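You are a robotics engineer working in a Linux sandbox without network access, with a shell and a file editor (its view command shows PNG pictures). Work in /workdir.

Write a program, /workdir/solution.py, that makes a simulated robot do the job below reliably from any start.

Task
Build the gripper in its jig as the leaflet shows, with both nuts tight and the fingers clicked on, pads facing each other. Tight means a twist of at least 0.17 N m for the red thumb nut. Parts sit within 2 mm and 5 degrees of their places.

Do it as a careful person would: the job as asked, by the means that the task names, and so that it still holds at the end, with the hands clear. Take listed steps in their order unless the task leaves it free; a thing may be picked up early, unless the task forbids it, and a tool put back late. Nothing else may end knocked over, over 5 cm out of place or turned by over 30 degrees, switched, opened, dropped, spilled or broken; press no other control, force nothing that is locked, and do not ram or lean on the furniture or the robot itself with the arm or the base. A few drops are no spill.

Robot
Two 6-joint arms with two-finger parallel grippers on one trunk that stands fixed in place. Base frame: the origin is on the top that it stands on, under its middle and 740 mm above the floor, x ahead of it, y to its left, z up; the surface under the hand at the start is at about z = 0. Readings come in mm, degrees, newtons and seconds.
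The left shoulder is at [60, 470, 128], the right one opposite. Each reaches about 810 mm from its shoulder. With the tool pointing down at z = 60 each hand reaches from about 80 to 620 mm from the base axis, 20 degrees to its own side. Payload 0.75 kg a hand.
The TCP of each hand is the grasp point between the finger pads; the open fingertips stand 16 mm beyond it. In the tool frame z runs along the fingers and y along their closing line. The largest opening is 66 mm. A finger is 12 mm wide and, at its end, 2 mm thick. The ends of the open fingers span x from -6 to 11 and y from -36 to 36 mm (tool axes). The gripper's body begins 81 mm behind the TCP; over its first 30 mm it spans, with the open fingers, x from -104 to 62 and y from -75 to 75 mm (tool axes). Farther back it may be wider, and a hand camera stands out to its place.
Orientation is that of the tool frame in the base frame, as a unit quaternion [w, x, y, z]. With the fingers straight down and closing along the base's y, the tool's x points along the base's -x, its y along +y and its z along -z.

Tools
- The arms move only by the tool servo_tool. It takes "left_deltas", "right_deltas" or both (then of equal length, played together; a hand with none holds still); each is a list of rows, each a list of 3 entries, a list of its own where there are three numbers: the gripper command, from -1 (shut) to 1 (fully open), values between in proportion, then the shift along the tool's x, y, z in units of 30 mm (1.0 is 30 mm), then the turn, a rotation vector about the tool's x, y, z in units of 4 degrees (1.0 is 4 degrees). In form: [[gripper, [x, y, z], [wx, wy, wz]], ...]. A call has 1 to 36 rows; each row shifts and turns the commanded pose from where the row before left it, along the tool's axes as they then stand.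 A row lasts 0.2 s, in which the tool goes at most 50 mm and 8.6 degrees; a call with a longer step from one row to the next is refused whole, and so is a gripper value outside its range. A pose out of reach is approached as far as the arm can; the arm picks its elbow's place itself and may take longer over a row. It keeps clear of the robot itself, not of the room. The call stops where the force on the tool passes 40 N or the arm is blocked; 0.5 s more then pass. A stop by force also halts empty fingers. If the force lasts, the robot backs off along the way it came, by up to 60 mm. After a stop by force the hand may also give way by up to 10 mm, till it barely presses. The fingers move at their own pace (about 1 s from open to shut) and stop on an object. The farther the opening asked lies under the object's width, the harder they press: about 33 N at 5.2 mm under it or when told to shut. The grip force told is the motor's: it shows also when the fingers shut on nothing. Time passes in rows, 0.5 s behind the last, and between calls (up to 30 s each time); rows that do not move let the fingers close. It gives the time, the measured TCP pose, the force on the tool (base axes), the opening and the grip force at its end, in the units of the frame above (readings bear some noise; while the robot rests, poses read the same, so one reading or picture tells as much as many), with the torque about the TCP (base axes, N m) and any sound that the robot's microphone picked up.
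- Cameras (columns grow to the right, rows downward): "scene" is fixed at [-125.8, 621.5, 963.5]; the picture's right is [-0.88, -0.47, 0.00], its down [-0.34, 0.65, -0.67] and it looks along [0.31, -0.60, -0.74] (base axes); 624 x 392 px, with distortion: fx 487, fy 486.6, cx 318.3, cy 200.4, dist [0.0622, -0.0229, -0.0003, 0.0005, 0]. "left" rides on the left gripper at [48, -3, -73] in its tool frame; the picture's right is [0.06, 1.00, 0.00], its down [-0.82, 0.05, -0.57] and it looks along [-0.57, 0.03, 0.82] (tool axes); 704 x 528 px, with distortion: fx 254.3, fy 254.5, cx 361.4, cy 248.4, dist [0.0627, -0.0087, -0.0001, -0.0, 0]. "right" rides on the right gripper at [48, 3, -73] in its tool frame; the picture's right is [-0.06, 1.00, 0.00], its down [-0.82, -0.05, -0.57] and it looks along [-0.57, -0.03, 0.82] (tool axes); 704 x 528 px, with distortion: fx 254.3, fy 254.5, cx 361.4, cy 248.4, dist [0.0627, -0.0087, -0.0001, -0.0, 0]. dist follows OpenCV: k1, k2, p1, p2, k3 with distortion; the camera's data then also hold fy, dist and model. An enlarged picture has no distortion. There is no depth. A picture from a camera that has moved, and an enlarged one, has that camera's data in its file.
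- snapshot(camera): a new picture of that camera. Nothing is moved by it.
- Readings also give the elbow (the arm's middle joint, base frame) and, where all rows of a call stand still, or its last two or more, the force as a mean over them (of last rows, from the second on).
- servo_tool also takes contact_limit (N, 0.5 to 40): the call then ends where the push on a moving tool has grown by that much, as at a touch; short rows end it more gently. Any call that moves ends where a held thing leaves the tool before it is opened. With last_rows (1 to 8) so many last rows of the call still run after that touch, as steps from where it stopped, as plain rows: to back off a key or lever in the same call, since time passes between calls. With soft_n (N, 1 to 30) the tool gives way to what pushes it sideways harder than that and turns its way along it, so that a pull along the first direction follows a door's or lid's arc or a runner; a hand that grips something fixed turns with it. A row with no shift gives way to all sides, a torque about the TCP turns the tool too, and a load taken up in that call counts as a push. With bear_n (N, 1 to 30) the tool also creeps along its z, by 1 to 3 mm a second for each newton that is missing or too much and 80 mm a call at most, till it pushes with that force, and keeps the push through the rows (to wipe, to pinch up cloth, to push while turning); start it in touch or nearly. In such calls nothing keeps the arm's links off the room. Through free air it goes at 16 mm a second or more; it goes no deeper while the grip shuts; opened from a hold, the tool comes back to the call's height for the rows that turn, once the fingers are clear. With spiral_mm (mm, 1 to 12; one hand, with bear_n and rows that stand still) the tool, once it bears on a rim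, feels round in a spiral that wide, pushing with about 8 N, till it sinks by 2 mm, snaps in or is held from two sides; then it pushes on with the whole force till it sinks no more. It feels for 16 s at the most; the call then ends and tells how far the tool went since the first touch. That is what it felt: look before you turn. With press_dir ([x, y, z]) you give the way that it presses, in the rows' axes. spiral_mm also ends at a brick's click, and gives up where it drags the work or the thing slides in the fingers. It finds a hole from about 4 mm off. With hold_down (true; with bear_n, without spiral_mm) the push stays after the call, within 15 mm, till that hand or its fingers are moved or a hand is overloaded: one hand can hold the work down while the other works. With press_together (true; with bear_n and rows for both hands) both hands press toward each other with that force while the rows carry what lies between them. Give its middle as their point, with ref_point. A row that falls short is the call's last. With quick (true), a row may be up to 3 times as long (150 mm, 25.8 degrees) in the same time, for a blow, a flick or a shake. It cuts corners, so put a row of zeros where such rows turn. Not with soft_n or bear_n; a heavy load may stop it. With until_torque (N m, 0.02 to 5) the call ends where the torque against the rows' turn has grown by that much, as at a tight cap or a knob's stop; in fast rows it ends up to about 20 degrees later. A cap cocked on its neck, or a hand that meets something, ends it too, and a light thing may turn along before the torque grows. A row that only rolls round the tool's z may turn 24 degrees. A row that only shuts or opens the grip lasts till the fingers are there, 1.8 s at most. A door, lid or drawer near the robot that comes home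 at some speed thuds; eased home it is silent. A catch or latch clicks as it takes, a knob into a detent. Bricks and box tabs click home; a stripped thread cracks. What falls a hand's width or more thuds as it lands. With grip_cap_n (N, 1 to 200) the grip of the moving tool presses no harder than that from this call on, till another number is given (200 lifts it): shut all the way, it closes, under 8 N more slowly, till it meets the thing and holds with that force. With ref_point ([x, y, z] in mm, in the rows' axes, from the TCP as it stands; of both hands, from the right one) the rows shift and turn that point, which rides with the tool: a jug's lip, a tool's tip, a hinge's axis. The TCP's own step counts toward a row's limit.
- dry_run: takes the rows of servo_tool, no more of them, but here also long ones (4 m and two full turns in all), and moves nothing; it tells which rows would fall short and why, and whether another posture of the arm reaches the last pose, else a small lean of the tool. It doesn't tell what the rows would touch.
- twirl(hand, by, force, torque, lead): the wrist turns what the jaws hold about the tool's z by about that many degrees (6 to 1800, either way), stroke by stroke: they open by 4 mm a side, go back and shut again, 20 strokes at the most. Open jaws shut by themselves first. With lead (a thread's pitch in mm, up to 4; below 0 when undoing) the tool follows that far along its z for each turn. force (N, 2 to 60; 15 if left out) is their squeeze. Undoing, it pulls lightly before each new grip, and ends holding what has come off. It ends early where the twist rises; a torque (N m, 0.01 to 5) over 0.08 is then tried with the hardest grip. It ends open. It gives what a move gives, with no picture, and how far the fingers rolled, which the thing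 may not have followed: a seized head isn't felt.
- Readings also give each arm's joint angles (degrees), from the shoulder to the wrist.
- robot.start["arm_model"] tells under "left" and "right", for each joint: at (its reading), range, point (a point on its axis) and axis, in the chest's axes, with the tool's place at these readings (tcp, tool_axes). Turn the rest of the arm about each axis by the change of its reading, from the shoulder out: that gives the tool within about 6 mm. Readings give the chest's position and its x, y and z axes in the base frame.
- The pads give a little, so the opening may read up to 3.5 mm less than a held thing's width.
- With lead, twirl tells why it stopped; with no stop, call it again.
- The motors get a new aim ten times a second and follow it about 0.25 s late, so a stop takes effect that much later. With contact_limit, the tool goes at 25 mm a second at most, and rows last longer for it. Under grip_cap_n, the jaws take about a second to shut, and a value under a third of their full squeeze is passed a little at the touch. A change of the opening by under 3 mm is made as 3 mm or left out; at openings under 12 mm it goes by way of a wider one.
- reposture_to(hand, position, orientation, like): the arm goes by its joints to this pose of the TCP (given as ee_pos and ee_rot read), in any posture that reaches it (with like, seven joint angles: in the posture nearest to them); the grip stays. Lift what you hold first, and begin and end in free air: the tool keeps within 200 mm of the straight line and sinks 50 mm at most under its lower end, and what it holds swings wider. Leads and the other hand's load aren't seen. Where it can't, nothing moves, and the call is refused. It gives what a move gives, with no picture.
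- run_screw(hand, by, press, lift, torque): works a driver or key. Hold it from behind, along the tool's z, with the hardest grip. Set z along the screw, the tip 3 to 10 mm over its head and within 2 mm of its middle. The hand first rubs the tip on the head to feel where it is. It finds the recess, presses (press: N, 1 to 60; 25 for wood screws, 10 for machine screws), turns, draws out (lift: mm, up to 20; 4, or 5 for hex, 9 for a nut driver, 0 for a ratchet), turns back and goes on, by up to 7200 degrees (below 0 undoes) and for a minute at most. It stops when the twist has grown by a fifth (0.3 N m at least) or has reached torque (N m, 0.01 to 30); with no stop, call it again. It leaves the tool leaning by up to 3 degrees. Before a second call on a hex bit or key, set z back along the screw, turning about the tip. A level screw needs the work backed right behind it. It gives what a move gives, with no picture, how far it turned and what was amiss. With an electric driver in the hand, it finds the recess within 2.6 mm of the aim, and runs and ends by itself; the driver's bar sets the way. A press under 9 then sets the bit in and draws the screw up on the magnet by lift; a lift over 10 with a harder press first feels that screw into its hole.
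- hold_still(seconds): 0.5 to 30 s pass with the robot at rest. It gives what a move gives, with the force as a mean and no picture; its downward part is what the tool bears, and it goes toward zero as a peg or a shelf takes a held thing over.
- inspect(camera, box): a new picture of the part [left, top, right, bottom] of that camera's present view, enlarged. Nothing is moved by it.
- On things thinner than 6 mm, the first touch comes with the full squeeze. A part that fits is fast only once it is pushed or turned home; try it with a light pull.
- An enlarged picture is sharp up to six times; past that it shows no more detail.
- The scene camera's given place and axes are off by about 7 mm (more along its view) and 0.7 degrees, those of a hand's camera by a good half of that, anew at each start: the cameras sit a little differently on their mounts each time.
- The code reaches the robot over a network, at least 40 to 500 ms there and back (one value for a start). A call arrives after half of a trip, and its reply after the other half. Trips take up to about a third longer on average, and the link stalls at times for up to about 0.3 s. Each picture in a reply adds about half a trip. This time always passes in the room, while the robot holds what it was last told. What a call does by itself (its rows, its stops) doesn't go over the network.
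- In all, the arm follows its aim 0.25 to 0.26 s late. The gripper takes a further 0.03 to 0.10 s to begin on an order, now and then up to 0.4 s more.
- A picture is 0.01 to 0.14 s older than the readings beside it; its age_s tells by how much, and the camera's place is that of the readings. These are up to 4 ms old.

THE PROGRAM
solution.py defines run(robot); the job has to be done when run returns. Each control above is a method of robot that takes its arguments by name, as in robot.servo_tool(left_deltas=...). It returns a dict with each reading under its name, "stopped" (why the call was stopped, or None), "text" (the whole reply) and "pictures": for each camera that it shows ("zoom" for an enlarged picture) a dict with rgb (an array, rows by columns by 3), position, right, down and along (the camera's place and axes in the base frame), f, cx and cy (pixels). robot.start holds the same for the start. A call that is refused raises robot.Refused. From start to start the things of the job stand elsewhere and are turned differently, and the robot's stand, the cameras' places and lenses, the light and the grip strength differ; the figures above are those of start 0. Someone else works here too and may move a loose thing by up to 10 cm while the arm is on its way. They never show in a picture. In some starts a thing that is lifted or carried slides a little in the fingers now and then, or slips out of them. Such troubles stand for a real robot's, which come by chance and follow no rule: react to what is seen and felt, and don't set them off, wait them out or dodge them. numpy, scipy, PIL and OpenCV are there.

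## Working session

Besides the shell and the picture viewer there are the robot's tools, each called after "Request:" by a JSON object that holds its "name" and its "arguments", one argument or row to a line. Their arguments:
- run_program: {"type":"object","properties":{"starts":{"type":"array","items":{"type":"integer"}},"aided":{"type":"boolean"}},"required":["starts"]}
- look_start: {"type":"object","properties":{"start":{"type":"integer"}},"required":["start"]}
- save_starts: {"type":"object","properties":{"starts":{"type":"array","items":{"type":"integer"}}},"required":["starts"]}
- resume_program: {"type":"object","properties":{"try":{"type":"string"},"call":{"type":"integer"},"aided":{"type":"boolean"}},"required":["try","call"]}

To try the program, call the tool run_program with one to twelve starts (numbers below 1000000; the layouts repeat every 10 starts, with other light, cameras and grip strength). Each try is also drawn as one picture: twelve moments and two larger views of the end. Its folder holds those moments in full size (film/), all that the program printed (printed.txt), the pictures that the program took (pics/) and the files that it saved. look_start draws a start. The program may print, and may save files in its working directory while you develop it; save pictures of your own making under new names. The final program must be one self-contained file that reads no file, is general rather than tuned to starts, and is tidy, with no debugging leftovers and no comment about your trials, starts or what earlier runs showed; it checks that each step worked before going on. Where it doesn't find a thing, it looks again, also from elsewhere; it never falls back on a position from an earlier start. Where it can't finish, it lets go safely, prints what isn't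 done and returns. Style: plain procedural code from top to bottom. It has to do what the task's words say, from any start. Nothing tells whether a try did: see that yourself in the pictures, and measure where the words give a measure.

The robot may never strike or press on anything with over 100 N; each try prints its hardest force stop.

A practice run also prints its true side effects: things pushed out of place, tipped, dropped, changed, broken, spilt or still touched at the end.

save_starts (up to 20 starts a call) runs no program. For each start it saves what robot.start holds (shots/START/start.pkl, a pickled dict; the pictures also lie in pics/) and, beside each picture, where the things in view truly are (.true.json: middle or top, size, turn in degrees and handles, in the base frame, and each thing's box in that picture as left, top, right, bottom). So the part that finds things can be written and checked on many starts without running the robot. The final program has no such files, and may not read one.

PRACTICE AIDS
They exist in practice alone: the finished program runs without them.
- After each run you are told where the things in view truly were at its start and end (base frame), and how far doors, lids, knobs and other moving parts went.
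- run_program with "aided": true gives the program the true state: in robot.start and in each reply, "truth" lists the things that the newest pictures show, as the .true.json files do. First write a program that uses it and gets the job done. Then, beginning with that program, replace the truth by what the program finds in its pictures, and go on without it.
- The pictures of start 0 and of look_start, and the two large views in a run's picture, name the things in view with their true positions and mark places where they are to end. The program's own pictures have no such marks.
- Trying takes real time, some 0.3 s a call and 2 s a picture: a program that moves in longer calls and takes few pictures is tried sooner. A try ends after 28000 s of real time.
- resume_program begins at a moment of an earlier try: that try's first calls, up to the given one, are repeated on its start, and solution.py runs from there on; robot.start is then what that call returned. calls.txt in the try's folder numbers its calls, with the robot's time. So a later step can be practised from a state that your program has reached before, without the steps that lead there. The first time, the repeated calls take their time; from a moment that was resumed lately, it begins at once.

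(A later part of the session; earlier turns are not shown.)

View /workdir/v/a.png

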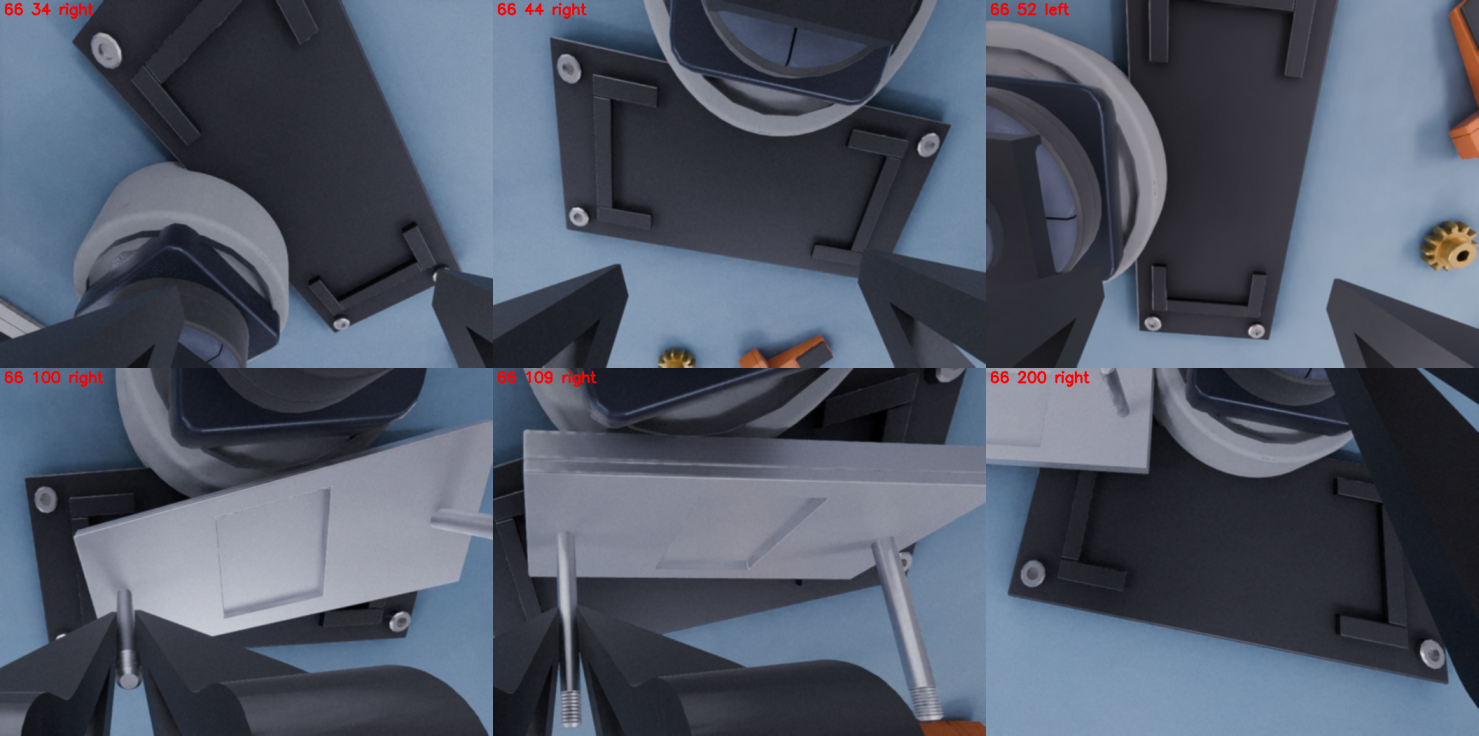

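```bash
cd /workdir/dev; wc -l src/*.py; ls; cat build.py; cat ed.py; cat freeze.sh
```

```text
   83 src/a_frames.py
  163 src/b_shapes.py
  145 src/c_vision.py
   97 src/d_arm.py
   80 src/e_look.py
  233 src/f_find.py
  219 src/g_move.py
  191 src/h_plan.py
  163 src/i_survey.py
  323 src/j_handle.py
   86 src/j_nuts.py
   48 src/j_ofingers.py
  189 src/k_run.py
 2020 total
__pycache__
big.pkl
build.py
c1.py
c2.py
c3.py
c4.py
c5.py
c6.py
c7.py
cal0.pkl
cal1.pkl
cal2.pkl
cal3.pkl
cal4.pkl
cal5.pkl
cal7.pkl
cal8.pkl
cal9.pkl
core.py
dv.py
e1.py
e10.py
e11.py
e12.py
e13.py
e2.py
e3.py
e4.py
e5.py
e6.py
e7.py
e8.py
e9.py
ed.py
ends.py
freeze.sh
frozen
harness.py
hunt.py
jig0.pkl
jig1.pkl
jig2.pkl
jig3.pkl
jig4.pkl
jig5.pkl
jig7.pkl
jig8.pkl
jig9.pkl
o.sh
o1
o2
ov.sh
pfit.py
qstat.py
rand.py
rand1.txt
rehearse.py
seg.sh
shapes.py
sheet.py
show.py
smalla.pkl
smallb.pkl
solution_037.py
src
src_ctx6
src_ctx7
strip.py
stub_full.py
t1.py
t10.py
t11.py
t12.py
t13.py
t14.py
t15.py
t16.py
t17.py
t18.py
t19.py
t2.py
t20.py
t21.py
t22.py
t3.py
t30.py
t31.py
t32.py
t33.py
t34.py
t35.py
t36.py
t37.py
t38.py
t39.py
t4.py
t40.py
t41.py
t42.py
t43.py
t5.py
t6.py
t7.py
t8.py
t9.py
tile.py
vis.py
xlib.py
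z.py
import glob
open('/workdir/dev/core.py','w').write(''.join(open(f).read() for f in sorted(glob.glob('/workdir/dev/src/*.py'))).rstrip()+'\n')
def sub(f,a,b,n=1):
    f='/workdir/dev/src/'+f if '/' not in f else f
    import glob; f=glob.glob(f+'*')[0]
    s=open(f).read(); assert s.count(a)>=1,(f,a); open(f,'w').write(s.replace(a,b) if n==0 else s.replace(a,b,n))
#!/bin/bash
cd /workdir/dev; python build.py; mkdir -p frozen; cp core.py harness.py dv.py frozen/
printf "import sys\nsys.path.insert(0,'/workdir/dev/frozen')\nfrom harness import full as run\n" > /workdir/solution.py
```

```bash
cd /workdir/dev; cat src/a_* src/b_* src/c_*
```

```text
"""Builds the small gripper in its jig.

The hand cameras first calibrate both arms on the jig and survey the bench. Each part is then
found, gripped, measured in the hand, lined up over its place, lowered and checked.
Lengths are in mm and angles in degrees; poses are 4 x 4 matrices.
"""
import contextlib
import functools
import itertools
import re

import cv2
import numpy as np
from numpy.linalg import inv, norm
from scipy.optimize import least_squares
from scipy.spatial import ConvexHull
from scipy.spatial.transform import Rotation


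class Trouble(Exception):
    """A step did not work out."""


# ---------------------------------------------------------------- poses

def frame(p=(0, 0, 0), R=np.eye(3)):
    T = np.zeros(np.broadcast_shapes(np.shape(p)[:-1], np.shape(R)[:-2]) + (4, 4))
    T[..., :3, :3], T[..., :3, 3], T[..., 3, 3] = R, p, 1
    return T


def shift(x, y, z):
    return frame((x, y, z))


def spin(axis, degrees):
    i, j = {'x': (1, 2), 'y': (2, 0), 'z': (0, 1)}[axis]
    c, s = np.cos(np.radians(degrees)), np.sin(np.radians(degrees))
    T = np.zeros(np.shape(c) + (4, 4)) + np.eye(4)
    T[..., i, i], T[..., j, j], T[..., j, i], T[..., i, j] = c, c, s, -s
    return T


def twist(v):
    """The pose given by a shift and a rotation vector."""
    v = np.array(v, float)
    return frame(v[..., :3], Rotation.from_rotvec(v[..., 3:], degrees=True).as_matrix())


def untwist(T):
    return np.concatenate([T[..., :3, 3], Rotation.from_matrix(T[..., :3, :3]).as_rotvec(degrees=True)], -1)


def carry(T, points):
    return np.asarray(points, float) @ T[..., :3, :3].swapaxes(-1, -2) + T[..., None, :3, 3]


def place_of(T):
    return T[..., :3, 3]


def gap_between(A, B):
    """The shift and turn from A to B, along the outer frame's axes."""
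    return untwist(frame(place_of(B) - place_of(A), B[..., :3, :3] @ A[..., :3, :3].swapaxes(-1, -2)))


def nudged(T, step):
    """T shifted and turned about its own origin, along the outer frame's axes."""
    return frame(place_of(T) + place_of(step), step[..., :3, :3] @ T[:3, :3])


def lean_of(T):
    return np.degrees(np.arccos(T[..., 2, 2].clip(-1, 1)))


def raised(T, height):
    return frame(np.multiply.outer(height, (0, 0, 1))) @ T


SAME = np.eye(4)
DOWN = spin('y', 180)
BOTH = (1, -1)


# ---------------------------------------------------------------- shapes

def box(x0, x1, y0, y1, z0, z1):
    return np.array(list(itertools.product((x0, x1), (y0, y1), (z0, z1))), float)


def disc(x, y, r, z, n=20):
    a = np.arange(n) * 2 * np.pi / n
    return np.c_[x + r * np.cos(a), y + r * np.sin(a), np.full(n, z)]


def turned(x, y, *profile):
    return np.vstack([disc(x, y, r, z) for r, z in profile])


def square(half, z):
    return np.array([(-half, -half, z), (half, -half, z), (half, half, z), (-half, half, z)])


def rounded(half, r, z0, z1):
    arc = disc(half - r, half - r, r, 0, 16)[:5]
    return np.vstack([arc * [sx, sy, 0] + [0, 0, z] for sx in BOTH for sy in BOTH for z in (z0, z1)])


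def mirrored(points, axis):
    flip = np.where(np.arange(3) == axis, -1, 1)
    return np.vstack([points, np.multiply(points, flip)]).astype(float)


def depth_in(m, points):
    """How far points lie outside a model (below zero: inside)."""
    return np.maximum.reduceat(points @ m['planes'][:, :3].T + m['planes'][:, 3], m['first'], axis=-1).min(-1)


def model(solids, rims=(), step=1.5):
    """Convex solids and the rims of holes, as face planes and as samples along the edges."""
    planes, rows = [], []

    def sample(a, b, n1, n2, rim):
        length = norm(b - a)
        n = max(1, int(length / step))
        rows.extend((*(a + t * (b - a)), *((b - a) / length), *n1, *n2, length / n, rim)
                    for t in (np.arange(n) + .5) / n)

    for points in solids:
        hull = ConvexHull(points)
        planes.append(np.unique(hull.equations.round(4) + 0.0, axis=0))
        normals = hull.equations[:, :3]
        for (i, k), j in np.ndenumerate(hull.neighbors):
            if j > i and normals[i] @ normals[j] < .9999:
                sample(*points[np.delete(hull.simplices[i], k)], normals[i], normals[j], 0)
    for points, side in rims:
        for a, b in zip(points, np.roll(points, 1, 0)):
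            sample(a, b, (0, 0, side), (0, 0, side), 1)
    corners = np.vstack(solids)
    m = dict(solids=solids, rims=rims, planes=np.vstack(planes), first=np.cumsum([0] + [len(p) for p in planes[:-1]]),
             corners=corners, low=corners.min(0), high=corners.max(0))
    P, D, n1, n2, length, rim = np.split(np.array(rows), [3, 6, 9, 12, 13], axis=1)
    rim, smooth = rim[:, 0] > 0, (n1 * n2).sum(1) > .85
    a, b, c = (depth_in(m, P + .1 * d) < 0 for d in (n1 - n2, n2 - n1, n1 + n2))
    keep = rim | ~c & (smooth | ~(a | b))
    m.update(P=P[keep], D=D[keep], n1=n1[keep], n2=n2[keep], length=length[keep, 0], crease=(rim | ~smooth)[keep])
    return m


def joined(members):
    """One model made of several, each at its own pose."""
    return model([carry(T, solid) for m, T in members for solid in m['solids']],
                 [(carry(T, points), side) for m, T in members for points, side in m['rims']], 2)


def skin(solids, step):
    """Points spread over the faces of convex solids."""
    points = []
    for solid in solids:
        for a, b, c in solid[ConvexHull(solid).simplices]:
            n = int(max(norm(a - b), norm(b - c), norm(c - a)) / step) + 1
            points += [(a * i + b * j + c * (n - i - j)) / n for i in range(n + 1) for j in range(n + 1 - i)]
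    points = np.vstack(list(solids) + [points])
    spread = points[np.unique(np.round(points / step), axis=0, return_index=True)[1]]
    return np.unique(np.vstack([spread] + [s for s in solids if len(s) < 20]), axis=0)


def jig_shape():
    solids = [box(-92, 92, -42, 42, 0, 9)]
    for s in BOTH:
        solids.append(box(s * 65.5, s * 73.1, -25.5, 25.5, 8, 14.6))
        for u in BOTH:
            solids += [box(s * 45, s * 73.1, u * 24.5, u * 32.1, 8, 14.6), turned(s * 83, u * 32, (5, 8), (5, 14.2))]
    return model(solids, step=2.5)


def plate_shape():
    studs = [turned(s * 53, 0, (2.9, 11), (2.9, 71), (2, 72)) for s in BOTH]
    return model([box(-65, 65, -24, 24, 0, 12.5)] + studs, [(square(17.8, 12.5), 1)])


def motor_shape():
    return model([rounded(17.5, 2.8, 0, 7), rounded(16.9, 2.8, 6, 27), rounded(17.5, 2.8, 26, 33),
                  turned(0, 0, (3, 32), (3, 54.1), (2.1, 55))])


def body_shape():
    walls = [box(-65, 65, s * 20.4, s * 24, 33, 44.5) for s in BOTH]
    islands = [box(s * 16, s * 65, -10, 10, 33, 44.5) for s in BOTH]
    holes = [(disc(s * 53, 0, 3.3, 44.5), 1) for s in BOTH] + [(disc(0, 0, 5, 34), 1)]
    return model([box(-65, 65, -24, 24, 0, 34)] + walls + islands, holes)


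def pinion_shape():
    flank = [(r, half, z) for r, half in ((9.1, 1.6), (12.1, 1.3), (13.6, .6)) for z in (0, 8.4)]
    tooth = mirrored(flank + [(9.1, 1.1, 10), (13.05, .7, 10)], 1)
    teeth = [carry(spin('z', 30 * k), tooth) for k in range(12)]
    return model([turned(0, 0, (10, 0), (10, 10)), turned(0, 0, (6.7, 9), (6.7, 19.8))] + teeth,
                 [(disc(0, 0, 3.3, 19.8), 1)], step=1)


def rack_shape():
    tooth = mirrored([(2.6, -.4, 0), (.6, -4.7, 0), (2.6, -.4, 8.4), (.6, -4.7, 8.4), (1.5, -.4, 9.9),
                      (.4, -4, 9.9)], 0)
    teeth = [tooth + [(k - 3.5) * 6.283, 0, 0] for k in range(8)]
    return model([box(-25.8, 27, -.7, 5, 0, 9.9), box(13, 27, -2, 5, 9.89, 20.5), box(15, 25, -1, 4, 19, 32)]
                 + teeth, step=1)


def cover_shape():
    rails = [box(-65, 65, s * 20.5, s * 24, 0, 7.5) for s in BOTH]
    ends = [box(s * 41, s * 65, -24, 24, 0, 7.5) for s in BOTH]
    holes = [(disc(x, 0, r, z), side) for x, r in ((-53, 3.3), (0, 7.5), (53, 3.3)) for z, side in ((7.5, 1), (0, -1))]
    return model([box(-65, 65, -12.5, 12.5, 0, 7.5)] + rails + ends, holes)


def nut_shape():
    return model([turned(0, 0, (6.5, 0), (6.5, 7)), turned(0, 0, (11.05, 6), (11.05, 13), (10.45, 14))],
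                 [(disc(0, 0, 3.3, 14), 1), (disc(0, 0, 3.3, 0), -1)], step=1)


def finger_shape():
    blade = mirrored([(-6.7, 9, 15), (9, 9, 15), (-1.4, 9, 58), (-6.7, 9, 58)], 1)
    socket = np.array([(-5.2, 13.65, 0), (5.2, 13.65, 0), (5.2, 19.4, 0), (-5.2, 19.4, 0)])
    return model([box(-9, 9, -9, 23.5, 0, 16), blade, box(-9.7, -5.7, -8, 8, 33, 57)], [(socket, -1)], step=1)


SHAPES = dict(jig=jig_shape(), plate=plate_shape(), motor=motor_shape(), body=body_shape(), pinion=pinion_shape(),
              rack=rack_shape(), cover=cover_shape(), nut=nut_shape(), finger=finger_shape())
SHAPES['assembly'] = model([box(-70, 70, -29, 29, 0, 95)], step=50)
SKINS = {kind: skin(m['solids'], 7) for kind, m in SHAPES.items()}

TIP, PAD = 16, 3.5  # where the fingertips end along the tool's z, and their middle along its x
JAW = [np.array([(8.5, 0, TIP), (-1.5, 0, TIP), (8.5, 1.7, TIP), (-1.5, 1.7, TIP), (18, 6, -36), (18.5, 24, -36),
                 (-27, 8, -55), (-27, 26, -55), (16.5, 8.5, -62), (16.5, 26, -62), (-24, 9, -62), (-24, 26, -62)]),
       np.array([(x, y, z) for x, z in ((16, -37), (22, -43), (22, -50), (19, -64), (10, -64)) for y in (8, 27)], float),
       box(-22, 20, 8, 30, -82, -62)]
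JAWS = {s: model([solid * [1, s, 1] for solid in JAW], step=50) for s in BOTH}
JAW_POINTS = np.vstack([skin(JAW[:1], 5), skin(JAW[1:], 10)])
PALM_POINTS = skin([box(-20, 20, -69, 69, -105, -81), box(-25, 25, -28, 28, -215, -105), box(20, 62, -10, 10, -90, -70),
                    box(-104, -55, -22, 22, -130, -86), box(-55, -20, -14, 14, -135, -105)], 14)
PADDING = np.r_[np.tile(np.where(JAW_POINTS[:, 2] < -30, 2, 0), 2), np.full(len(PALM_POINTS), 6)]
MAST = model([turned(0, 0, (50.5, 0), (50.5, 45)), box(-31, 31, -31, 31, 40, 62), turned(0, 0, (30, 60), (30, 90)),
              box(-24, 22, -25, 25, 88, 115), np.vstack([disc(-5, 0, 18, 100), disc(-140, 0, 18, 600)])], step=50)
ARM_FOOT = model([turned(0, 0, (102, 0), (102, 25)), turned(0, 0, (68, 20), (68, 150))], step=50)
FIXED = [(MAST, SAME)] + [(ARM_FOOT, shift(60, 470 * s, 0)) for s in BOTH]

# ---------------------------------------------------------------- fitting models to pictures

def pixel(view, points):
    """Where points given in the camera's frame lie in the picture."""
    return points[..., :2] / points[..., 2:] * view['f'] + view['centre']


def hidden(points, m, T, grow):
    """Which points (camera frame) lie behind the model that stands at T (camera frame)."""
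    back, planes = inv(T), m['planes']
    here = carry(back, points) @ planes[:, :3].T + planes[:, 3] - grow
    eye = planes[:, :3] @ place_of(back) + planes[:, 3] - grow
    with np.errstate(all='ignore'):
        t = here / (here - eye)
    enter = np.maximum.reduceat(np.where(here > 0, np.where(eye > 0, 2, t), 0), m['first'], axis=1)
    leave = np.minimum.reduceat(np.where((here <= 0) & (eye > 0), t, 1), m['first'], axis=1)
    return (enter < leave).any(1)


def in_sight(view, points, others):
    """Which points (camera frame) are inside the picture and behind none of the others."""
    u = pixel(view, points)
    seen = (points[:, 2] > 5) & (u > 3).all(1) & (u < view['size'] - 4).all(1)
    back = inv(view['T'])
    for m, T, grow in others:
        if seen.any():
            seen[seen] = ~hidden(points[seen], m, back @ T, grow)
    return seen


def outline(view, m, T, others):
    """The edge samples that show with the model at T."""
    local = inv(view['T']) @ T
    ray = place_of(inv(local)) - m['P']
    front1, front2 = (ray * m['n1']).sum(1) > 0, (ray * m['n2']).sum(1) > 0
    i = np.flatnonzero((front1 != front2) | m['crease'] & front1)
    return i[in_sight(view, carry(local, m['P'][i]), [(m, T, -.06), *others])]


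def nearest_edges(view, points, directions, reach):
    """For each sample: the nearest strong edge across it, its normal, its weight and the pixels per mm."""
    u = pixel(view, points)
    along = pixel(view, points + .1 * directions) - u
    scale = norm(along, axis=1) + 1e-9
    along /= scale[:, None]
    normal = np.c_[-along[:, 1], along[:, 0]]
    steps = np.arange(-np.ceil(reach) - 2, np.ceil(reach) + 3)
    profile = 0
    for k in (-1.5, 0, 1.5):
        at = (u[:, None] + normal[:, None] * steps[:, None] + k * along[:, None]).astype(np.float32)
        profile = profile + cv2.remap(view['image'], at, None, cv2.INTER_LINEAR, borderMode=cv2.BORDER_REPLICATE) / 3
    slope = norm(profile[:, 2:] - profile[:, :-2], axis=2) / 2
    a, b, c = slope[:, :-2], slope[:, 1:-1], slope[:, 2:]
    peak = (b > a) & (b >= c)
    offset = steps[2:-2] + np.where(peak, .5 * (a - c) / np.minimum(a - 2 * b + c, -1e-9), 0)
    contrast = np.where(peak, b / (profile[:, 2:-2].mean(2) + 25), 0)
    contrast[contrast < .008] = 0
    best = np.arange(len(u)), (contrast / (contrast + .04) * np.exp(-.5 * (offset / reach / .6) ** 2)).argmax(1)
    return u + normal * offset[best][:, None], normal, contrast[best] / (contrast[best] + .03), scale * 10


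def fit(view, m, T, others, doubt, reaches, prior=None, axes=SAME):
    """Pulls a model onto the picture's edges. doubt is how far off the prior pose may be, along and about the
    axes. Gives the pose, the share of its edges that were found, and how firmly they hold it."""
    prior = T if prior is None else prior
    give = np.kron(np.eye(2), axes[:3, :3]) / doubt
    back, stiffness = inv(view['T']), give @ give.T
    grain = max(1, view['f'] / norm(carry(back @ T, m['P']), axis=1).mean() / 3)  # the models are good to 1/3 mm
    for n, reach in enumerate(np.multiply(reaches, grain)):
        if n % 2 == 0:
            i = outline(view, m, T, others)
            if len(i) < 12:
                return T, 0, np.zeros((6, 6))
        local = back @ T
        found, normal, weight, scale = nearest_edges(view, carry(local, m['P'][i]), m['D'][i] @ local[:3, :3].T, reach)
        share, spread = np.minimum(m['length'][i] * scale / 5, 1), reach / 4
        for _ in range(4):
            P = carry(back @ T, m['P'][i])
            miss = ((found - pixel(view, P)) * normal).sum(1)
            G = np.c_[normal, -(normal * P[:, :2]).sum(1) / P[:, 2]] * view['f'] / P[:, 2:] @ back[:3, :3]
            J = np.c_[G, np.radians(np.cross(m['P'][i] @ T[:3, :3].T, G))]
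            W = weight * share / (1 + (miss / spread) ** 2) ** 2 / spread ** 2 / 4
            firm = J.T @ (J * W[:, None])
            step = twist(np.linalg.solve(firm + stiffness, J.T @ (W * miss) + stiffness @ gap_between(T, prior)))
            T = nudged(T, step)
    return T, (share * np.minimum(weight / .4, 1) * np.exp(-.5 * (miss / grain) ** 2)).sum() / share.sum(), firm


def fit_well(view, m, T, others, doubt, prior=None, axes=SAME, tries=6, good=.85, reaches=(12, 8, 5, 3, 2)):
    """The best of several fits begun around T."""
    prior = T if prior is None else prior
    scatter = np.random.default_rng(0)
    best = fit(view, m, T, others, doubt, reaches, prior, axes)
    for _ in range(tries):
        if best[1] >= good:
            break
        step = twist(np.kron(np.eye(2), axes[:3, :3]) @ (scatter.normal(size=6) * np.minimum(doubt, 2)))
        best = max(best, fit(view, m, nudged(best[0], step), others, doubt, reaches, prior, axes), key=lambda result: result[1])
    return best


def edge_maps(view, scale):
    """Edge strength in eight directions, in the picture shrunk by scale."""
    if scale not in view['edges']:
        image = np.log(cv2.resize(view['image'], None, fx=scale, fy=scale, interpolation=cv2.INTER_AREA) + 25)
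        gx, gy = cv2.Sobel(image, -1, 1, 0) / 8, cv2.Sobel(image, -1, 0, 1) / 8
        maps = np.array([norm(gx * float(np.cos(a)) + gy * float(np.sin(a)), axis=2) for a in np.arange(8) * np.pi / 8])
        maps = np.maximum(maps - .8 * np.roll(maps, 4, 0), 0)
        maps /= maps + .03
        view['edges'][scale] = np.array([cv2.GaussianBlur(g, (0, 0), .8) - .7 * cv2.blur(g, (11, 11)) for g in maps])
    return view['edges'][scale]


def grid(span, step, axes=np.eye(3)[:2]):
    ticks = np.arange(-round(span / step), round(span / step) + 1) * step
    return np.stack(np.meshgrid(*[ticks] * len(axes)), -1).reshape(-1, len(axes)) @ axes


def search(view, m, poses, offsets, step, others):
    """Tries each pose at each offset; gives the score and the best place of each pose, the best first."""
    back, results = inv(view['T']), []
    scale = 2 ** min(0, round(2 * np.log2(1.5 * max((back @ poses[0])[2, 3], 20) / step / view['f'])) / 2)
    maps, moves = np.pad(edge_maps(view, scale), ((0, 0), (1, 1), (1, 1))), (back[:3, :3] @ offsets.T)[..., None].astype(np.float32)
    for T in poses:
        i = outline(view, m, T, others)
        if len(i) < 12:
            continue
        P = carry(back @ T, m['P'][i])
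        along = pixel(view, P + .1 * m['D'][i] @ (back @ T)[:3, :3].T) - pixel(view, P)
        run = np.cumsum(norm(along, axis=1) * m['length'][i])
        j = np.searchsorted(run, (np.arange(150) + .5) / 150 * run[-1])
        way = np.round(np.arctan2(along[j, 1], along[j, 0]) / np.pi * 8 + 4).astype(np.int32) % 8
        x, y, z = P[j].T.astype(np.float32)[:, None] + moves
        column, row = ((side * (view['f'] * scale) / z + float((centre + .5) * scale + 1)).clip(0, size - 1).astype(np.int32)
                       for side, centre, size in zip((x, y), view['centre'], maps.shape[:0:-1]))
        scores = maps.take((way * maps.shape[1] + row) * maps.shape[2] + column, mode='clip').mean(1)
        results.append((scores.max(), frame(offsets[scores.argmax()]) @ T))
    return sorted(results, key=lambda result: -result[0])


def yawed(T, degrees):
    """T turned about the upright through its origin."""
    return frame(place_of(T), (spin('z', degrees) @ T)[..., :3, :3])
```

```bash
cd /workdir/dev; cat src/d_* src/e_* src/f_*
```

```text
# ---------------------------------------------------------------- the arms

SIDES = {'left': 1, 'right': -1}
JOINT_AXES = 'zyyzyz'
JOINT_RANGE = np.array([(-150, 150), (-80, 76), (17, 160), (-115, 115), (14, 121), (-169, 169)])
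FRICTION = np.array([.16, .95, .42, .13, .18, .22])  # how far each joint trails its aim
SCATTER = np.array([.08, .12, .18, .11, .14, .1])  # and by how much it misses a step
STIFFNESS = np.array([5, 9, 4.5, .9, .9, .18])  # N m for a degree
# What is calibrated for each arm: joint offsets, joint sag, the camera's mount, the arm's foot.
FLAW_SIZE = np.array([1.2, .7, .7, 2, 1.5, 1.5] + [.001, .08, .08, .08, .08, .001] + [3, 3, 5.5, .4, .4, .4] + [.7] * 3)

robot = None
arms = {}
world = {}


def new_arm(hand):
    points = np.array(robot.start['arm_model'][hand]['point'])
    shoulder, elbow, wrist = points[[1, 3, 5]]
    tcp = np.array(robot.start['arm_model'][hand]['tcp'])
    picture = robot.start['pictures'][hand]
    arm = dict(hand=hand, side=SIDES[hand], shoulder=shoulder + [0, 0, robot.start['chest position'][2]],
               links=(0, 0, norm(elbow - shoulder), norm(wrist - elbow), 0, norm(tcp - wrist)),
               lens={key: picture[key] for key in ('f', 'cx', 'cy', 'dist')}, size=np.array(picture['rgb'].shape[1::-1]),
               flaws=np.zeros(len(FLAW_SIZE)), skew=np.zeros(3), fix=SAME, grip=1, held=None, busy=False)
    take_readings(arm, robot.start)
    arm['mount'] = inv(arm['reading']) @ camera_frame(picture)
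    arm['aim'] = arm['q']
    return arm


def camera_frame(picture):
    axes = np.c_[picture['right'], picture['down'], picture['along']]
    return frame(picture['position'], Rotation.from_matrix(axes).as_matrix())


def take_readings(arm, reply):
    hand = arm['hand']
    arm['reading'] = frame(reply[hand + '_ee_pos'], Rotation.from_quat(np.roll(reply[hand + '_ee_rot'], -1)).as_matrix())
    arm['q'] = solve(arm, frame(arm['skew']) @ arm['reading'])
    arm['gap'] = reply[hand + '_finger_gap']


def chain(arm, q):
    """The frames of the six joints; the last is the tool's."""
    frames = [frame(arm['shoulder'])]
    for j, (axis, length) in enumerate(zip(JOINT_AXES, arm['links'])):
        frames.append(frames[-1] @ shift(0, 0, length) @ spin(axis, q[..., j]))
    return frames[1:]


def solve(arm, T):
    """The joint angles for a tool pose, elbow up."""
    _, _, upper, fore, _, tool = arm['links']
    x, y, z = np.moveaxis(place_of(T) - tool * T[..., :3, 2] - arm['shoulder'], -1, 0)
    elbow = np.arccos(np.clip((x * x + y * y + z * z - upper ** 2 - fore ** 2) / (2 * upper * fore), -1, 1))
    waist = np.arctan2(y, x)
    shoulder = np.arctan2(np.hypot(x, y), z) - np.arctan2(fore * np.sin(elbow), upper + fore * np.cos(elbow))
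    R = spin('y', -np.degrees(shoulder + elbow)) @ spin('z', -np.degrees(waist)) @ T
    return np.degrees(np.stack([waist, shoulder, elbow, np.arctan2(R[..., 1, 2], R[..., 0, 2]),
                                np.arccos(np.clip(R[..., 2, 2], -1, 1)), np.arctan2(R[..., 2, 1], -R[..., 2, 0])], -1))


def jacobian(arm, q, point):
    """How a point riding on the tool (tool frame) shifts and turns for a degree of each joint."""
    frames = chain(arm, q)
    axes = np.stack([T[..., :3, 'xyz'.index(axis)] for T, axis in zip(frames, JOINT_AXES)], -2)
    levers = carry(frames[-1], [point]) - np.stack([place_of(T) for T in frames], -2)
    return np.concatenate([np.radians(np.cross(axes, levers)), axes], -1).swapaxes(-1, -2)


def bend(arm, q):
    """By how much the joints truly stand off their readings."""
    return arm['flaws'][:6] - arm['flaws'][6:12] * np.degrees(jacobian(arm, q, (-10, 0, -120))[..., 2, :]) / 100


def tool_at(arm, q=None):
    """The true pose of the tool at these joint readings."""
    q = arm['q'] if q is None else q
    return arm['fix'] @ frame(arm['flaws'][18:]) @ chain(arm, q + bend(arm, q))[-1]


def camera_mount(arm):
    return arm['mount'] @ twist(arm['flaws'][12:18])


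def joints_for(arm, T):
    """The joint readings at which the tool truly has this pose."""
    q = solve(arm, frame(-arm['flaws'][18:]) @ inv(arm['fix']) @ T)
    return q - bend(arm, q)


def in_reach(arm, T):
    q = joints_for(arm, T)
    return ((q > JOINT_RANGE[:, 0]) & (q < JOINT_RANGE[:, 1])).all(-1)


# ---------------------------------------------------------------- looking

def aim_view(view):
    """Gives a view its true camera pose and the place of the hand's own fingers."""
    arm = arms[view['hand']]
    view['tool'] = tool_at(arm, view['q'])
    view['T'] = view['tool'] @ camera_mount(arm)
    view['above'] = {}
    view['fixed'] = [(JAWS[s], view['tool'] @ shift(0, s * view['gap'] / 2, 0), 2.) for s in BOTH] + [(MAST, SAME, 4.)]
    return view


def make_view(arm, picture):
    camera = camera_frame(picture)
    return aim_view(dict(hand=arm['hand'], camera=camera, reading=arm['reading'], gap=arm['gap'], edges={},
                         q=solve(arm, camera @ inv(arm['mount'])), f=picture['f'],
                         centre=np.array([picture['cx'], picture['cy']]), size=np.array(picture['rgb'].shape[1::-1]),
                         image=cv2.GaussianBlur(picture['rgb'].astype(np.float32), (0, 0), .8)))


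def look(arm, points=None, margin=8):
    """A picture from the hand, enlarged on the given points."""
    lens, size = arm['lens'], arm['size']
    middle, half = size / 2, size / 2
    if points is not None:
        P = carry(inv(tool_at(arm) @ camera_mount(arm)), points)
        ahead = np.maximum(P[:, 2:], 20)
        rays = np.vstack([(P[:, :2] + s * margin) / ahead for s in BOTH]).clip(-1.5, 1.5)
        u = rays * (1 + lens['dist'][0] * (rays ** 2).sum(1, keepdims=True)) * lens['f'] + [lens['cx'], lens['cy']]
        low, high = u.min(0).clip(0, size), u.max(0).clip(0, size)
        half = size / 2 * np.clip(((high - low) / size).max(), max(lens['f'] / ahead.mean() / 7, 1 / 6), 1)
        middle = ((low + high) / 2).clip(half, size - half)
    reply = robot.inspect(camera=arm['hand'], box=[int(round(v)) for v in (*(middle - half), *(middle + half))])
    listen(reply)
    view = make_view(arm, reply['pictures']['zoom'])
    arm['q'] = view['q']
    follow_hand(arm)
    return view


def match_readings(arm, views):
    """Finds the camera's given mount, and the small offset between its given place and the pose readings."""
    tools, cameras = (np.array([view[key] for view in views]) for key in ('reading', 'camera'))
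    A = np.vstack([np.c_[T[:3, :3], np.eye(3)] for T in tools] + [np.c_[np.zeros((3, 3)), np.diag([.2, .2, 2])]])
    answer = np.linalg.lstsq(A, np.r_[(place_of(cameras) - place_of(tools)).ravel(), 0, 0, 0], rcond=None)[0]
    turn = Rotation.from_matrix((inv(tools) @ cameras)[:, :3, :3]).mean().as_matrix()
    arm['mount'], arm['skew'] = frame(answer[:3], turn), answer[3:]
    for view in views:
        view['q'] = solve(arm, view['camera'] @ inv(arm['mount']))


def note_jig(view, T, firm):
    """Keeps a measured pose of the jig, with its weights, for the calibration."""
    spread = inv(firm + 1e-3 * np.eye(6)) * 4 + np.diag([.15, .15, .15, .05, .05, .04]) ** 2
    view['jig'] = inv(view['T']) @ T
    view['weights'] = np.linalg.cholesky(inv(spread)).T


def calibrate(views):
    """Finds the flaws of both arms, and the jig's place, that best explain all sightings of the jig."""
    n = len(FLAW_SIZE)
    sets = [(arm, [view for view in views if view['hand'] == hand and 'jig' in view]) for hand, arm in arms.items()]
    data = [[np.array([view[key] for view in seen]) for key in ('q', 'jig', 'weights')] for _, seen in sets]

    def misses(x):
        world['jig'] = shift(x[0], x[1], 0) @ spin('z', x[2])
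        out = []
        for (arm, seen), (q, jig, weights), flaws in zip(sets, data, x[3:].reshape(2, n)):
            arm['flaws'] = flaws * FLAW_SIZE
            if seen:
                miss = (weights @ gap_between(world['jig'], tool_at(arm, q) @ camera_mount(arm) @ jig)[..., None])[..., 0]
                out.append((miss / (1 + (miss ** 2).sum(1, keepdims=True) / 25) ** .3).ravel())
        return np.concatenate(out + [x[3:]])

    start = np.concatenate([untwist(world['jig'])[[0, 1, 5]]] + [arm['flaws'] / FLAW_SIZE for arm in arms.values()])
    misses(least_squares(misses, start, method='lm', ftol=1e-4, max_nfev=1500).x)
    for view in views:
        aim_view(view)


# ---------------------------------------------------------------- finding the parts

# For each kind: how many there are, its colours, after what turn it is the same again, and how it lies at first.
KINDS = dict(jig=(1, ('dark',), 180, SAME), body=(1, ('light',), 180, SAME), plate=(1, ('light',), 180, SAME),
             cover=(1, ('dark',), 180, SAME), finger=(2, ('orange', 'dark'), 360, spin('y', 103.4)),
             motor=(1, ('light', 'dark'), 90, SAME), pinion=(1, ('brass',), 30, SAME), nut=(2, ('red',), 18, SAME),
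             rack=(2, ('light', 'dark'), 360, SAME))
ON_BENCH = (20, 20, .8, .4, .4, 20)
CELL = 4
BENCH = np.stack(np.meshgrid(np.arange(-300, 600, CELL), np.arange(-600, 600, CELL), [0.], indexing='ij'), -1)[:, :, 0]

parts = []


def resting(kind, turn):
    """The part turned so and set on the bench, its middle over the origin."""
    corners = carry(turn, SHAPES[kind]['corners'])
    low, high = corners.min(0), corners.max(0)
    return shift(*-(low + high)[:2] / 2, -low[2]) @ turn


def middle(part):
    m = SHAPES[part['kind']]
    return carry(part['T'], [(m['low'] + m['high']) / 2])[0]


def loose_parts():
    return [part for part in parts if not (part['fitted'] or part.get('started'))]


def around(view, *left_out):
    """All that may hide something in this view."""
    return view['fixed'] + [(SHAPES[part['kind']], part['T'], .3) for part in parts
                            if not any(part is other for other in left_out)]


def from_above(view, layer, height):
    """A layer of the picture, laid out on the bench's grid at this height."""
    if height not in view['above']:
        P = carry(inv(view['T']), BENCH + [0, 0, height])
        near = (P[..., 2:] > 20) & (norm(P, axis=-1, keepdims=True) < 520)
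        view['above'][height] = np.where(near, pixel(view, P), -9).astype(np.float32)
    return cv2.remap(layer.astype(np.float32), view['above'][height], None, cv2.INTER_LINEAR)


def silhouette(view, things, rim=5):
    mask = np.zeros(view['size'][::-1], np.uint8)
    for m, T, _ in things:
        for solid in m['solids']:
            P = carry(inv(view['T']) @ T, solid)
            if P[:, 2].max() > 3:
                P[:, 2] = np.maximum(P[:, 2], 3)
                cv2.fillConvexPoly(mask, cv2.convexHull(pixel(view, P).clip(-2e4, 2e4).astype(np.int32)), 1)
    return cv2.dilate(mask, np.ones((rim, rim))) > 0


def colours(view):
    """Sorts the pixels by how they differ from the blue bench top."""
    if 'colours' not in view:
        red, green, blue = np.log(np.moveaxis(view['image'], 2, 0) + 5)
        tones = np.array([blue - red, green - (red + blue) / 2, (red + green + blue) / 3])
        sample = tones[:, ~silhouette(view, view['fixed']) & (tones[2] > np.percentile(tones[2], 75) - .7)]
        sample = sample[:, sample[0] >= np.percentile(sample[0], 88) - .1]
        cold, hue, bright = tones - np.median(sample, 1)[:, None, None]
        warm = cold < -.5
        dark = ~warm & ((bright < -.7) | (bright < -.35) & (cold < -.11))
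        red, brass = warm & (hue < .2 * cold), warm & (hue > -.035 * cold)
        view['colours'] = dict(red=red, brass=brass, orange=warm & ~red & ~brass, dark=dark,
                               light=~warm & ~dark & (cold < -.11), bench=~dark & (cold >= -.11))
    return view['colours']


def likely_places(view, kind, rest):
    """Where a patch of the part's colour and size lies, with bench top around it."""
    _, names, period, _ = KINDS[kind]
    corners = carry(rest, SHAPES[kind]['corners'])
    half, height = corners.max(0)[:2], 8 if kind == 'plate' else min(round(corners[:, 2].max() / 8) * 4, 24)
    if 'off bench' not in view['above']:
        view['above']['off bench'] = off_bench(view)
    known, layers = silhouette(view, around(view)) | view['above']['off bench'], colours(view)
    own, first, bench = (from_above(view, layer, height) for layer in (
        np.any([layers[name] for name in names], 0) & ~known, layers[names[0]] & ~known, layers['bench'] | known))
    if first.sum() < 3:
        return []
    first = cv2.blur(first, (int(half.max() / CELL) | 1,) * 2) > .1
    patch = grid(norm(half) + 20, CELL)
    side = int(round(len(patch) ** .5))
    yaws = np.arange(0, 180, 15) if np.ptp(half) > 2 else np.arange(0, period, 30)
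    scores = []
    for yaw in yaws:
        out = (np.abs(carry(spin('z', -yaw), patch)[:, :2]) - half).max(1).reshape(side, side).T
        inside, outside = (cv2.filter2D(layer, -1, (mask / mask.sum()).astype(np.float32))
                           for layer, mask in ((own, out < 0), (bench, (out > 4) & (out < 20))))
        scores.append(inside * outside * first)
    best, which = np.max(scores, 0), np.argmax(scores, 0)
    places = []
    while best.max() > .2 and len(places) < 4:
        cell = np.unravel_index(best.argmax(), best.shape)
        places.append((best.max(), view, frame(BENCH[cell]) @ spin('z', yaws[which[cell]])))
        best[norm(BENCH - BENCH[cell], axis=2) < half.max() + 10] = 0
    return places


def likeness(view, kind, T, others):
    """How well the colours in and around the part's outline suit it, and how much of it shows."""
    layers, known = colours(view), silhouette(view, others) | view['above'].get('off bench', False)
    inside, wider = (silhouette(view, [(SHAPES[kind], T, 0)], rim) & ~known for rim in (1, 21))
    ring = wider & ~silhouette(view, [(SHAPES[kind], T, 0)], 9)
    whole = dict(view, centre=view['centre'] + 5e3, size=view['size'] + 1e4)
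    shown = len(outline(view, SHAPES[kind], T, others)) / max(1, len(outline(whole, SHAPES[kind], T, [])))
    filled = (inside & ~layers['bench']).sum() / max(inside.sum(), 1)
    clear = (ring & layers['bench']).sum() / max(ring.sum(), 1)
    return min(1, shown + .2) * min(1, filled + .3) * min(1, clear + .25)


def match(view, kind, spot, rest, doubt=ON_BENCH, tries=0):
    """Fits the part near a likely place."""
    m, others = SHAPES[kind], around(view)
    period = KINDS[kind][2] if rest[2, 2] ** 2 > .99 else 360
    large = np.ptp(carry(rest, m['corners'])[:, 0]) > 100
    turns = np.add.outer(np.arange(0, period, 180), (-16, -8, 0, 8, 16)) if large else np.arange(0, period, 10)
    span = 30 if large else 16
    results = search(view, m, spot @ spin('z', turns.ravel()) @ rest, grid(span, 2), 2, others)
    starts = [T for _, T in results[:1]] + [T for _, T in results[1:] if T[:2, :3].ravel() @ results[0][1][:2, :3].ravel() < 0][:1]
    fits = [fit_well(view, m, T, others, doubt, tries=tries, reaches=(8, 5, 3, 2)) for T in starts]
    return [dict(kind=kind, T=T, score=quality * likeness(view, kind, T, others), view=view, fitted=False)
            for T, quality, _ in fits]


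def evidence(part):
    """How much of its picture a match explains; of two that fit as well, the one with more edges is right."""
    return (part['score'] - .5) * len(outline(part['view'], SHAPES[part['kind']], part['T'], around(part['view'])))


def likeliest_rest(part, rests):
    """The match, or one with another side up where that explains more."""
    spot = frame((*middle(part)[:2], 0)) @ spin('z', np.degrees(np.arctan2(part['T'][1, 0], part['T'][0, 0])))
    others = [other for rest in rests for other in match(part['view'], part['kind'], spot, rest, tries=2)]
    return max([part] + [other for other in others if not overlaps(other)], key=evidence)


def overlaps(part):
    m = SHAPES[part['kind']]
    return any((depth_in(SHAPES[other['kind']], carry(inv(other['T']) @ part['T'], m['P'][::5])) < 0).mean() > .05
               for other in parts)


def find(views, kind, rests, doubt=ON_BENCH):
    """Matches for a part of this kind that is not yet known, the best first."""
    places = [(*place, rest) for rest in rests for view in views for place in likely_places(view, kind, rest)]
    found = []
    for n, (_, view, spot, rest) in enumerate(sorted(places, key=lambda place: -place[0])[:8 + 2 * len(rests)]):
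        found += [part for part in match(view, kind, spot, rest, doubt) if part['score'] > .35 and not overlaps(part)]
        if any(part['score'] > .88 - .04 * n for part in found):
            break
    return sorted(found, key=lambda part: -part['score'])


def sunk(kind, T):
    """How deep a part at this pose would be in the bench or in something else."""
    points = carry(T, SKINS[kind])
    return -min(distances(points, obstacles()).min(), points[:, 2].min())


def own_colour(view, kind):
    others = view['fixed'][:2] + [(SHAPES[part['kind']], part['T'], 0) for part in loose_parts()]
    return np.any([colours(view)[name] for name in KINDS[kind][1]], 0) & ~silhouette(view, others)


def match_askew(view, kind, T):
    """Fits a part that may lean any way."""
    m, others = SHAPES[kind], around(view)
    T, quality, _ = fit_well(view, m, T, others, (8, 8, 8, 8, 8, 8), tries=2, reaches=(8, 5, 3, 2))
    inside = silhouette(view, [(m, T, 0)], 1) & ~silhouette(view, view['fixed'][:2])
    filled = (inside & own_colour(view, kind)).sum() / max(inside.sum(), 1)
    possible = sunk(kind, T) < 3 + norm(m['high'] - m['low']) / 25
    return dict(kind=kind, T=T, score=quality * min(1, filled + .2) * possible, view=view, fitted=False, askew=True)


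def find_askew(view, kind, spot, n=2000):
    """Matches for a part that lies on something else near this spot, the best first. Poses are drawn by chance
    and tried on the edges of the part's own colour, and the best of them are varied in ever finer steps."""
    m, rests, hand = SHAPES[kind], np.array(rests_of(kind)), view['fixed'][:2]
    dice = np.random.default_rng(int(view['T'][0, 3] ** 2))
    masked = dict(view, edges={}, image=view['image'] * cv2.blur(own_colour(view, kind).astype(np.float32), (3, 3))[..., None])
    turns = twist(dice.normal(size=(n, 6)) * [0, 0, 0, 20, 20, 0]) @ spin('z', dice.uniform(0, 360, n))
    turns = turns @ rests[dice.integers(-len(rests) // 2, len(rests), n).clip(0)]
    top = max(carry(part['T'], SHAPES[part['kind']]['corners'])[:, 2].max() for part in parts if part['fitted'])
    poses = frame(spot) @ raised(turns, dice.uniform(0, top, n) - carry(turns, m['corners'])[..., 2].min(1))
    grain, starts, found = 4 if norm(m['high'] - m['low']) > 100 else 2.5, [], []
    for _, T in search(masked, m, poses, grid(80, grain), grain, hand)[:400]:
        if len(starts) < 24 and sunk(kind, T) < 12:
            starts += [T] * all(norm(gap_between(T, other @ same_turns(kind)), axis=1).min() > 22 for other in starts)
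    for T in starts:
        for step in (4, 3, 2, 1.4):
            steps = twist(np.r_[np.zeros((1, 6)), dice.normal(size=(16, 6))] * [0, 0, 2, 2.5, 2.5, 1.5] * step)
            results = search(masked, m, nudged(T, steps), grid(3 * step, step * grain / 4), step * grain / 4, hand)
            T = next((better for _, better in results if sunk(kind, better) < 3 * step), T)
        found.append(match_askew(view, kind, T))
    centre = frame((m['low'] + m['high']) / 2)
    for part in sorted(found, key=evidence)[-3:]:
        found += [match_askew(view, kind, part['T'] @ centre @ spin('x', roll) @ inv(centre)) for roll in (90, 180, 270)]
    return sorted(found, key=evidence, reverse=True)


def map_bench(views):
    """Finds the bench top, and how high the large unknown things on it (the leaflet) can be."""
    seen = np.any([from_above(view, colours(view)['bench'] & ~silhouette(view, view['fixed']), 0) > .9 for view in views], 0)
    _, labels, stats, _ = cv2.connectedComponentsWithStats(seen.astype(np.uint8))
    world['bare'] = labels == 1 + stats[1:, cv2.CC_STAT_AREA].argmax()
    top = cv2.fillConvexPoly(np.zeros(seen.shape, np.uint8), cv2.convexHull(cv2.findNonZero(world['bare'].astype(np.uint8))), 1) > 0
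    unknown = (~seen & (distances(BENCH + [0, 0, 3], obstacles()) > 12)).astype(np.uint8)
    large = cv2.morphologyEx(unknown, cv2.MORPH_OPEN, cv2.getStructuringElement(cv2.MORPH_ELLIPSE, (25, 25)))
    world['off bench'] = (large > 0) | ~top
    leaflet = leaflet_side(top, cv2.dilate(large, np.ones((5, 5))))
    slope = 2 * CELL * cv2.distanceTransform(cv2.dilate(leaflet, np.ones((1, 71))), cv2.DIST_L2, 5)
    world['heights'] = np.minimum(slope, 280) * cv2.dilate(leaflet, np.ones((1, 13)))


def leaflet_side(top, large):
    """The large unknown patches that stand on the bench top, as against the floor around it."""
    inner = cv2.morphologyEx(top * large, cv2.MORPH_OPEN, np.ones((11, 11)))
    return cv2.dilate(inner, np.ones((21, 21))) * large


def off_bench(view):
    """The pixels that look past the free bench top."""
    rows, columns = np.indices(view['size'][::-1])
    rays = np.dstack([(np.dstack([columns, rows]) - view['centre']) / view['f'], np.ones(rows.shape)]) @ view['T'][:3, :3].T
    ground = place_of(view['T']) + rays * view['T'][2, 3] / np.maximum(-rays[..., 2:], 1e-3)
    cells = ((ground - BENCH[0, 0])[..., 1::-1] / CELL).astype(np.float32)
    return cv2.remap(world['off bench'].astype(np.uint8), cells, None, cv2.INTER_NEAREST, borderValue=1) > 0
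```

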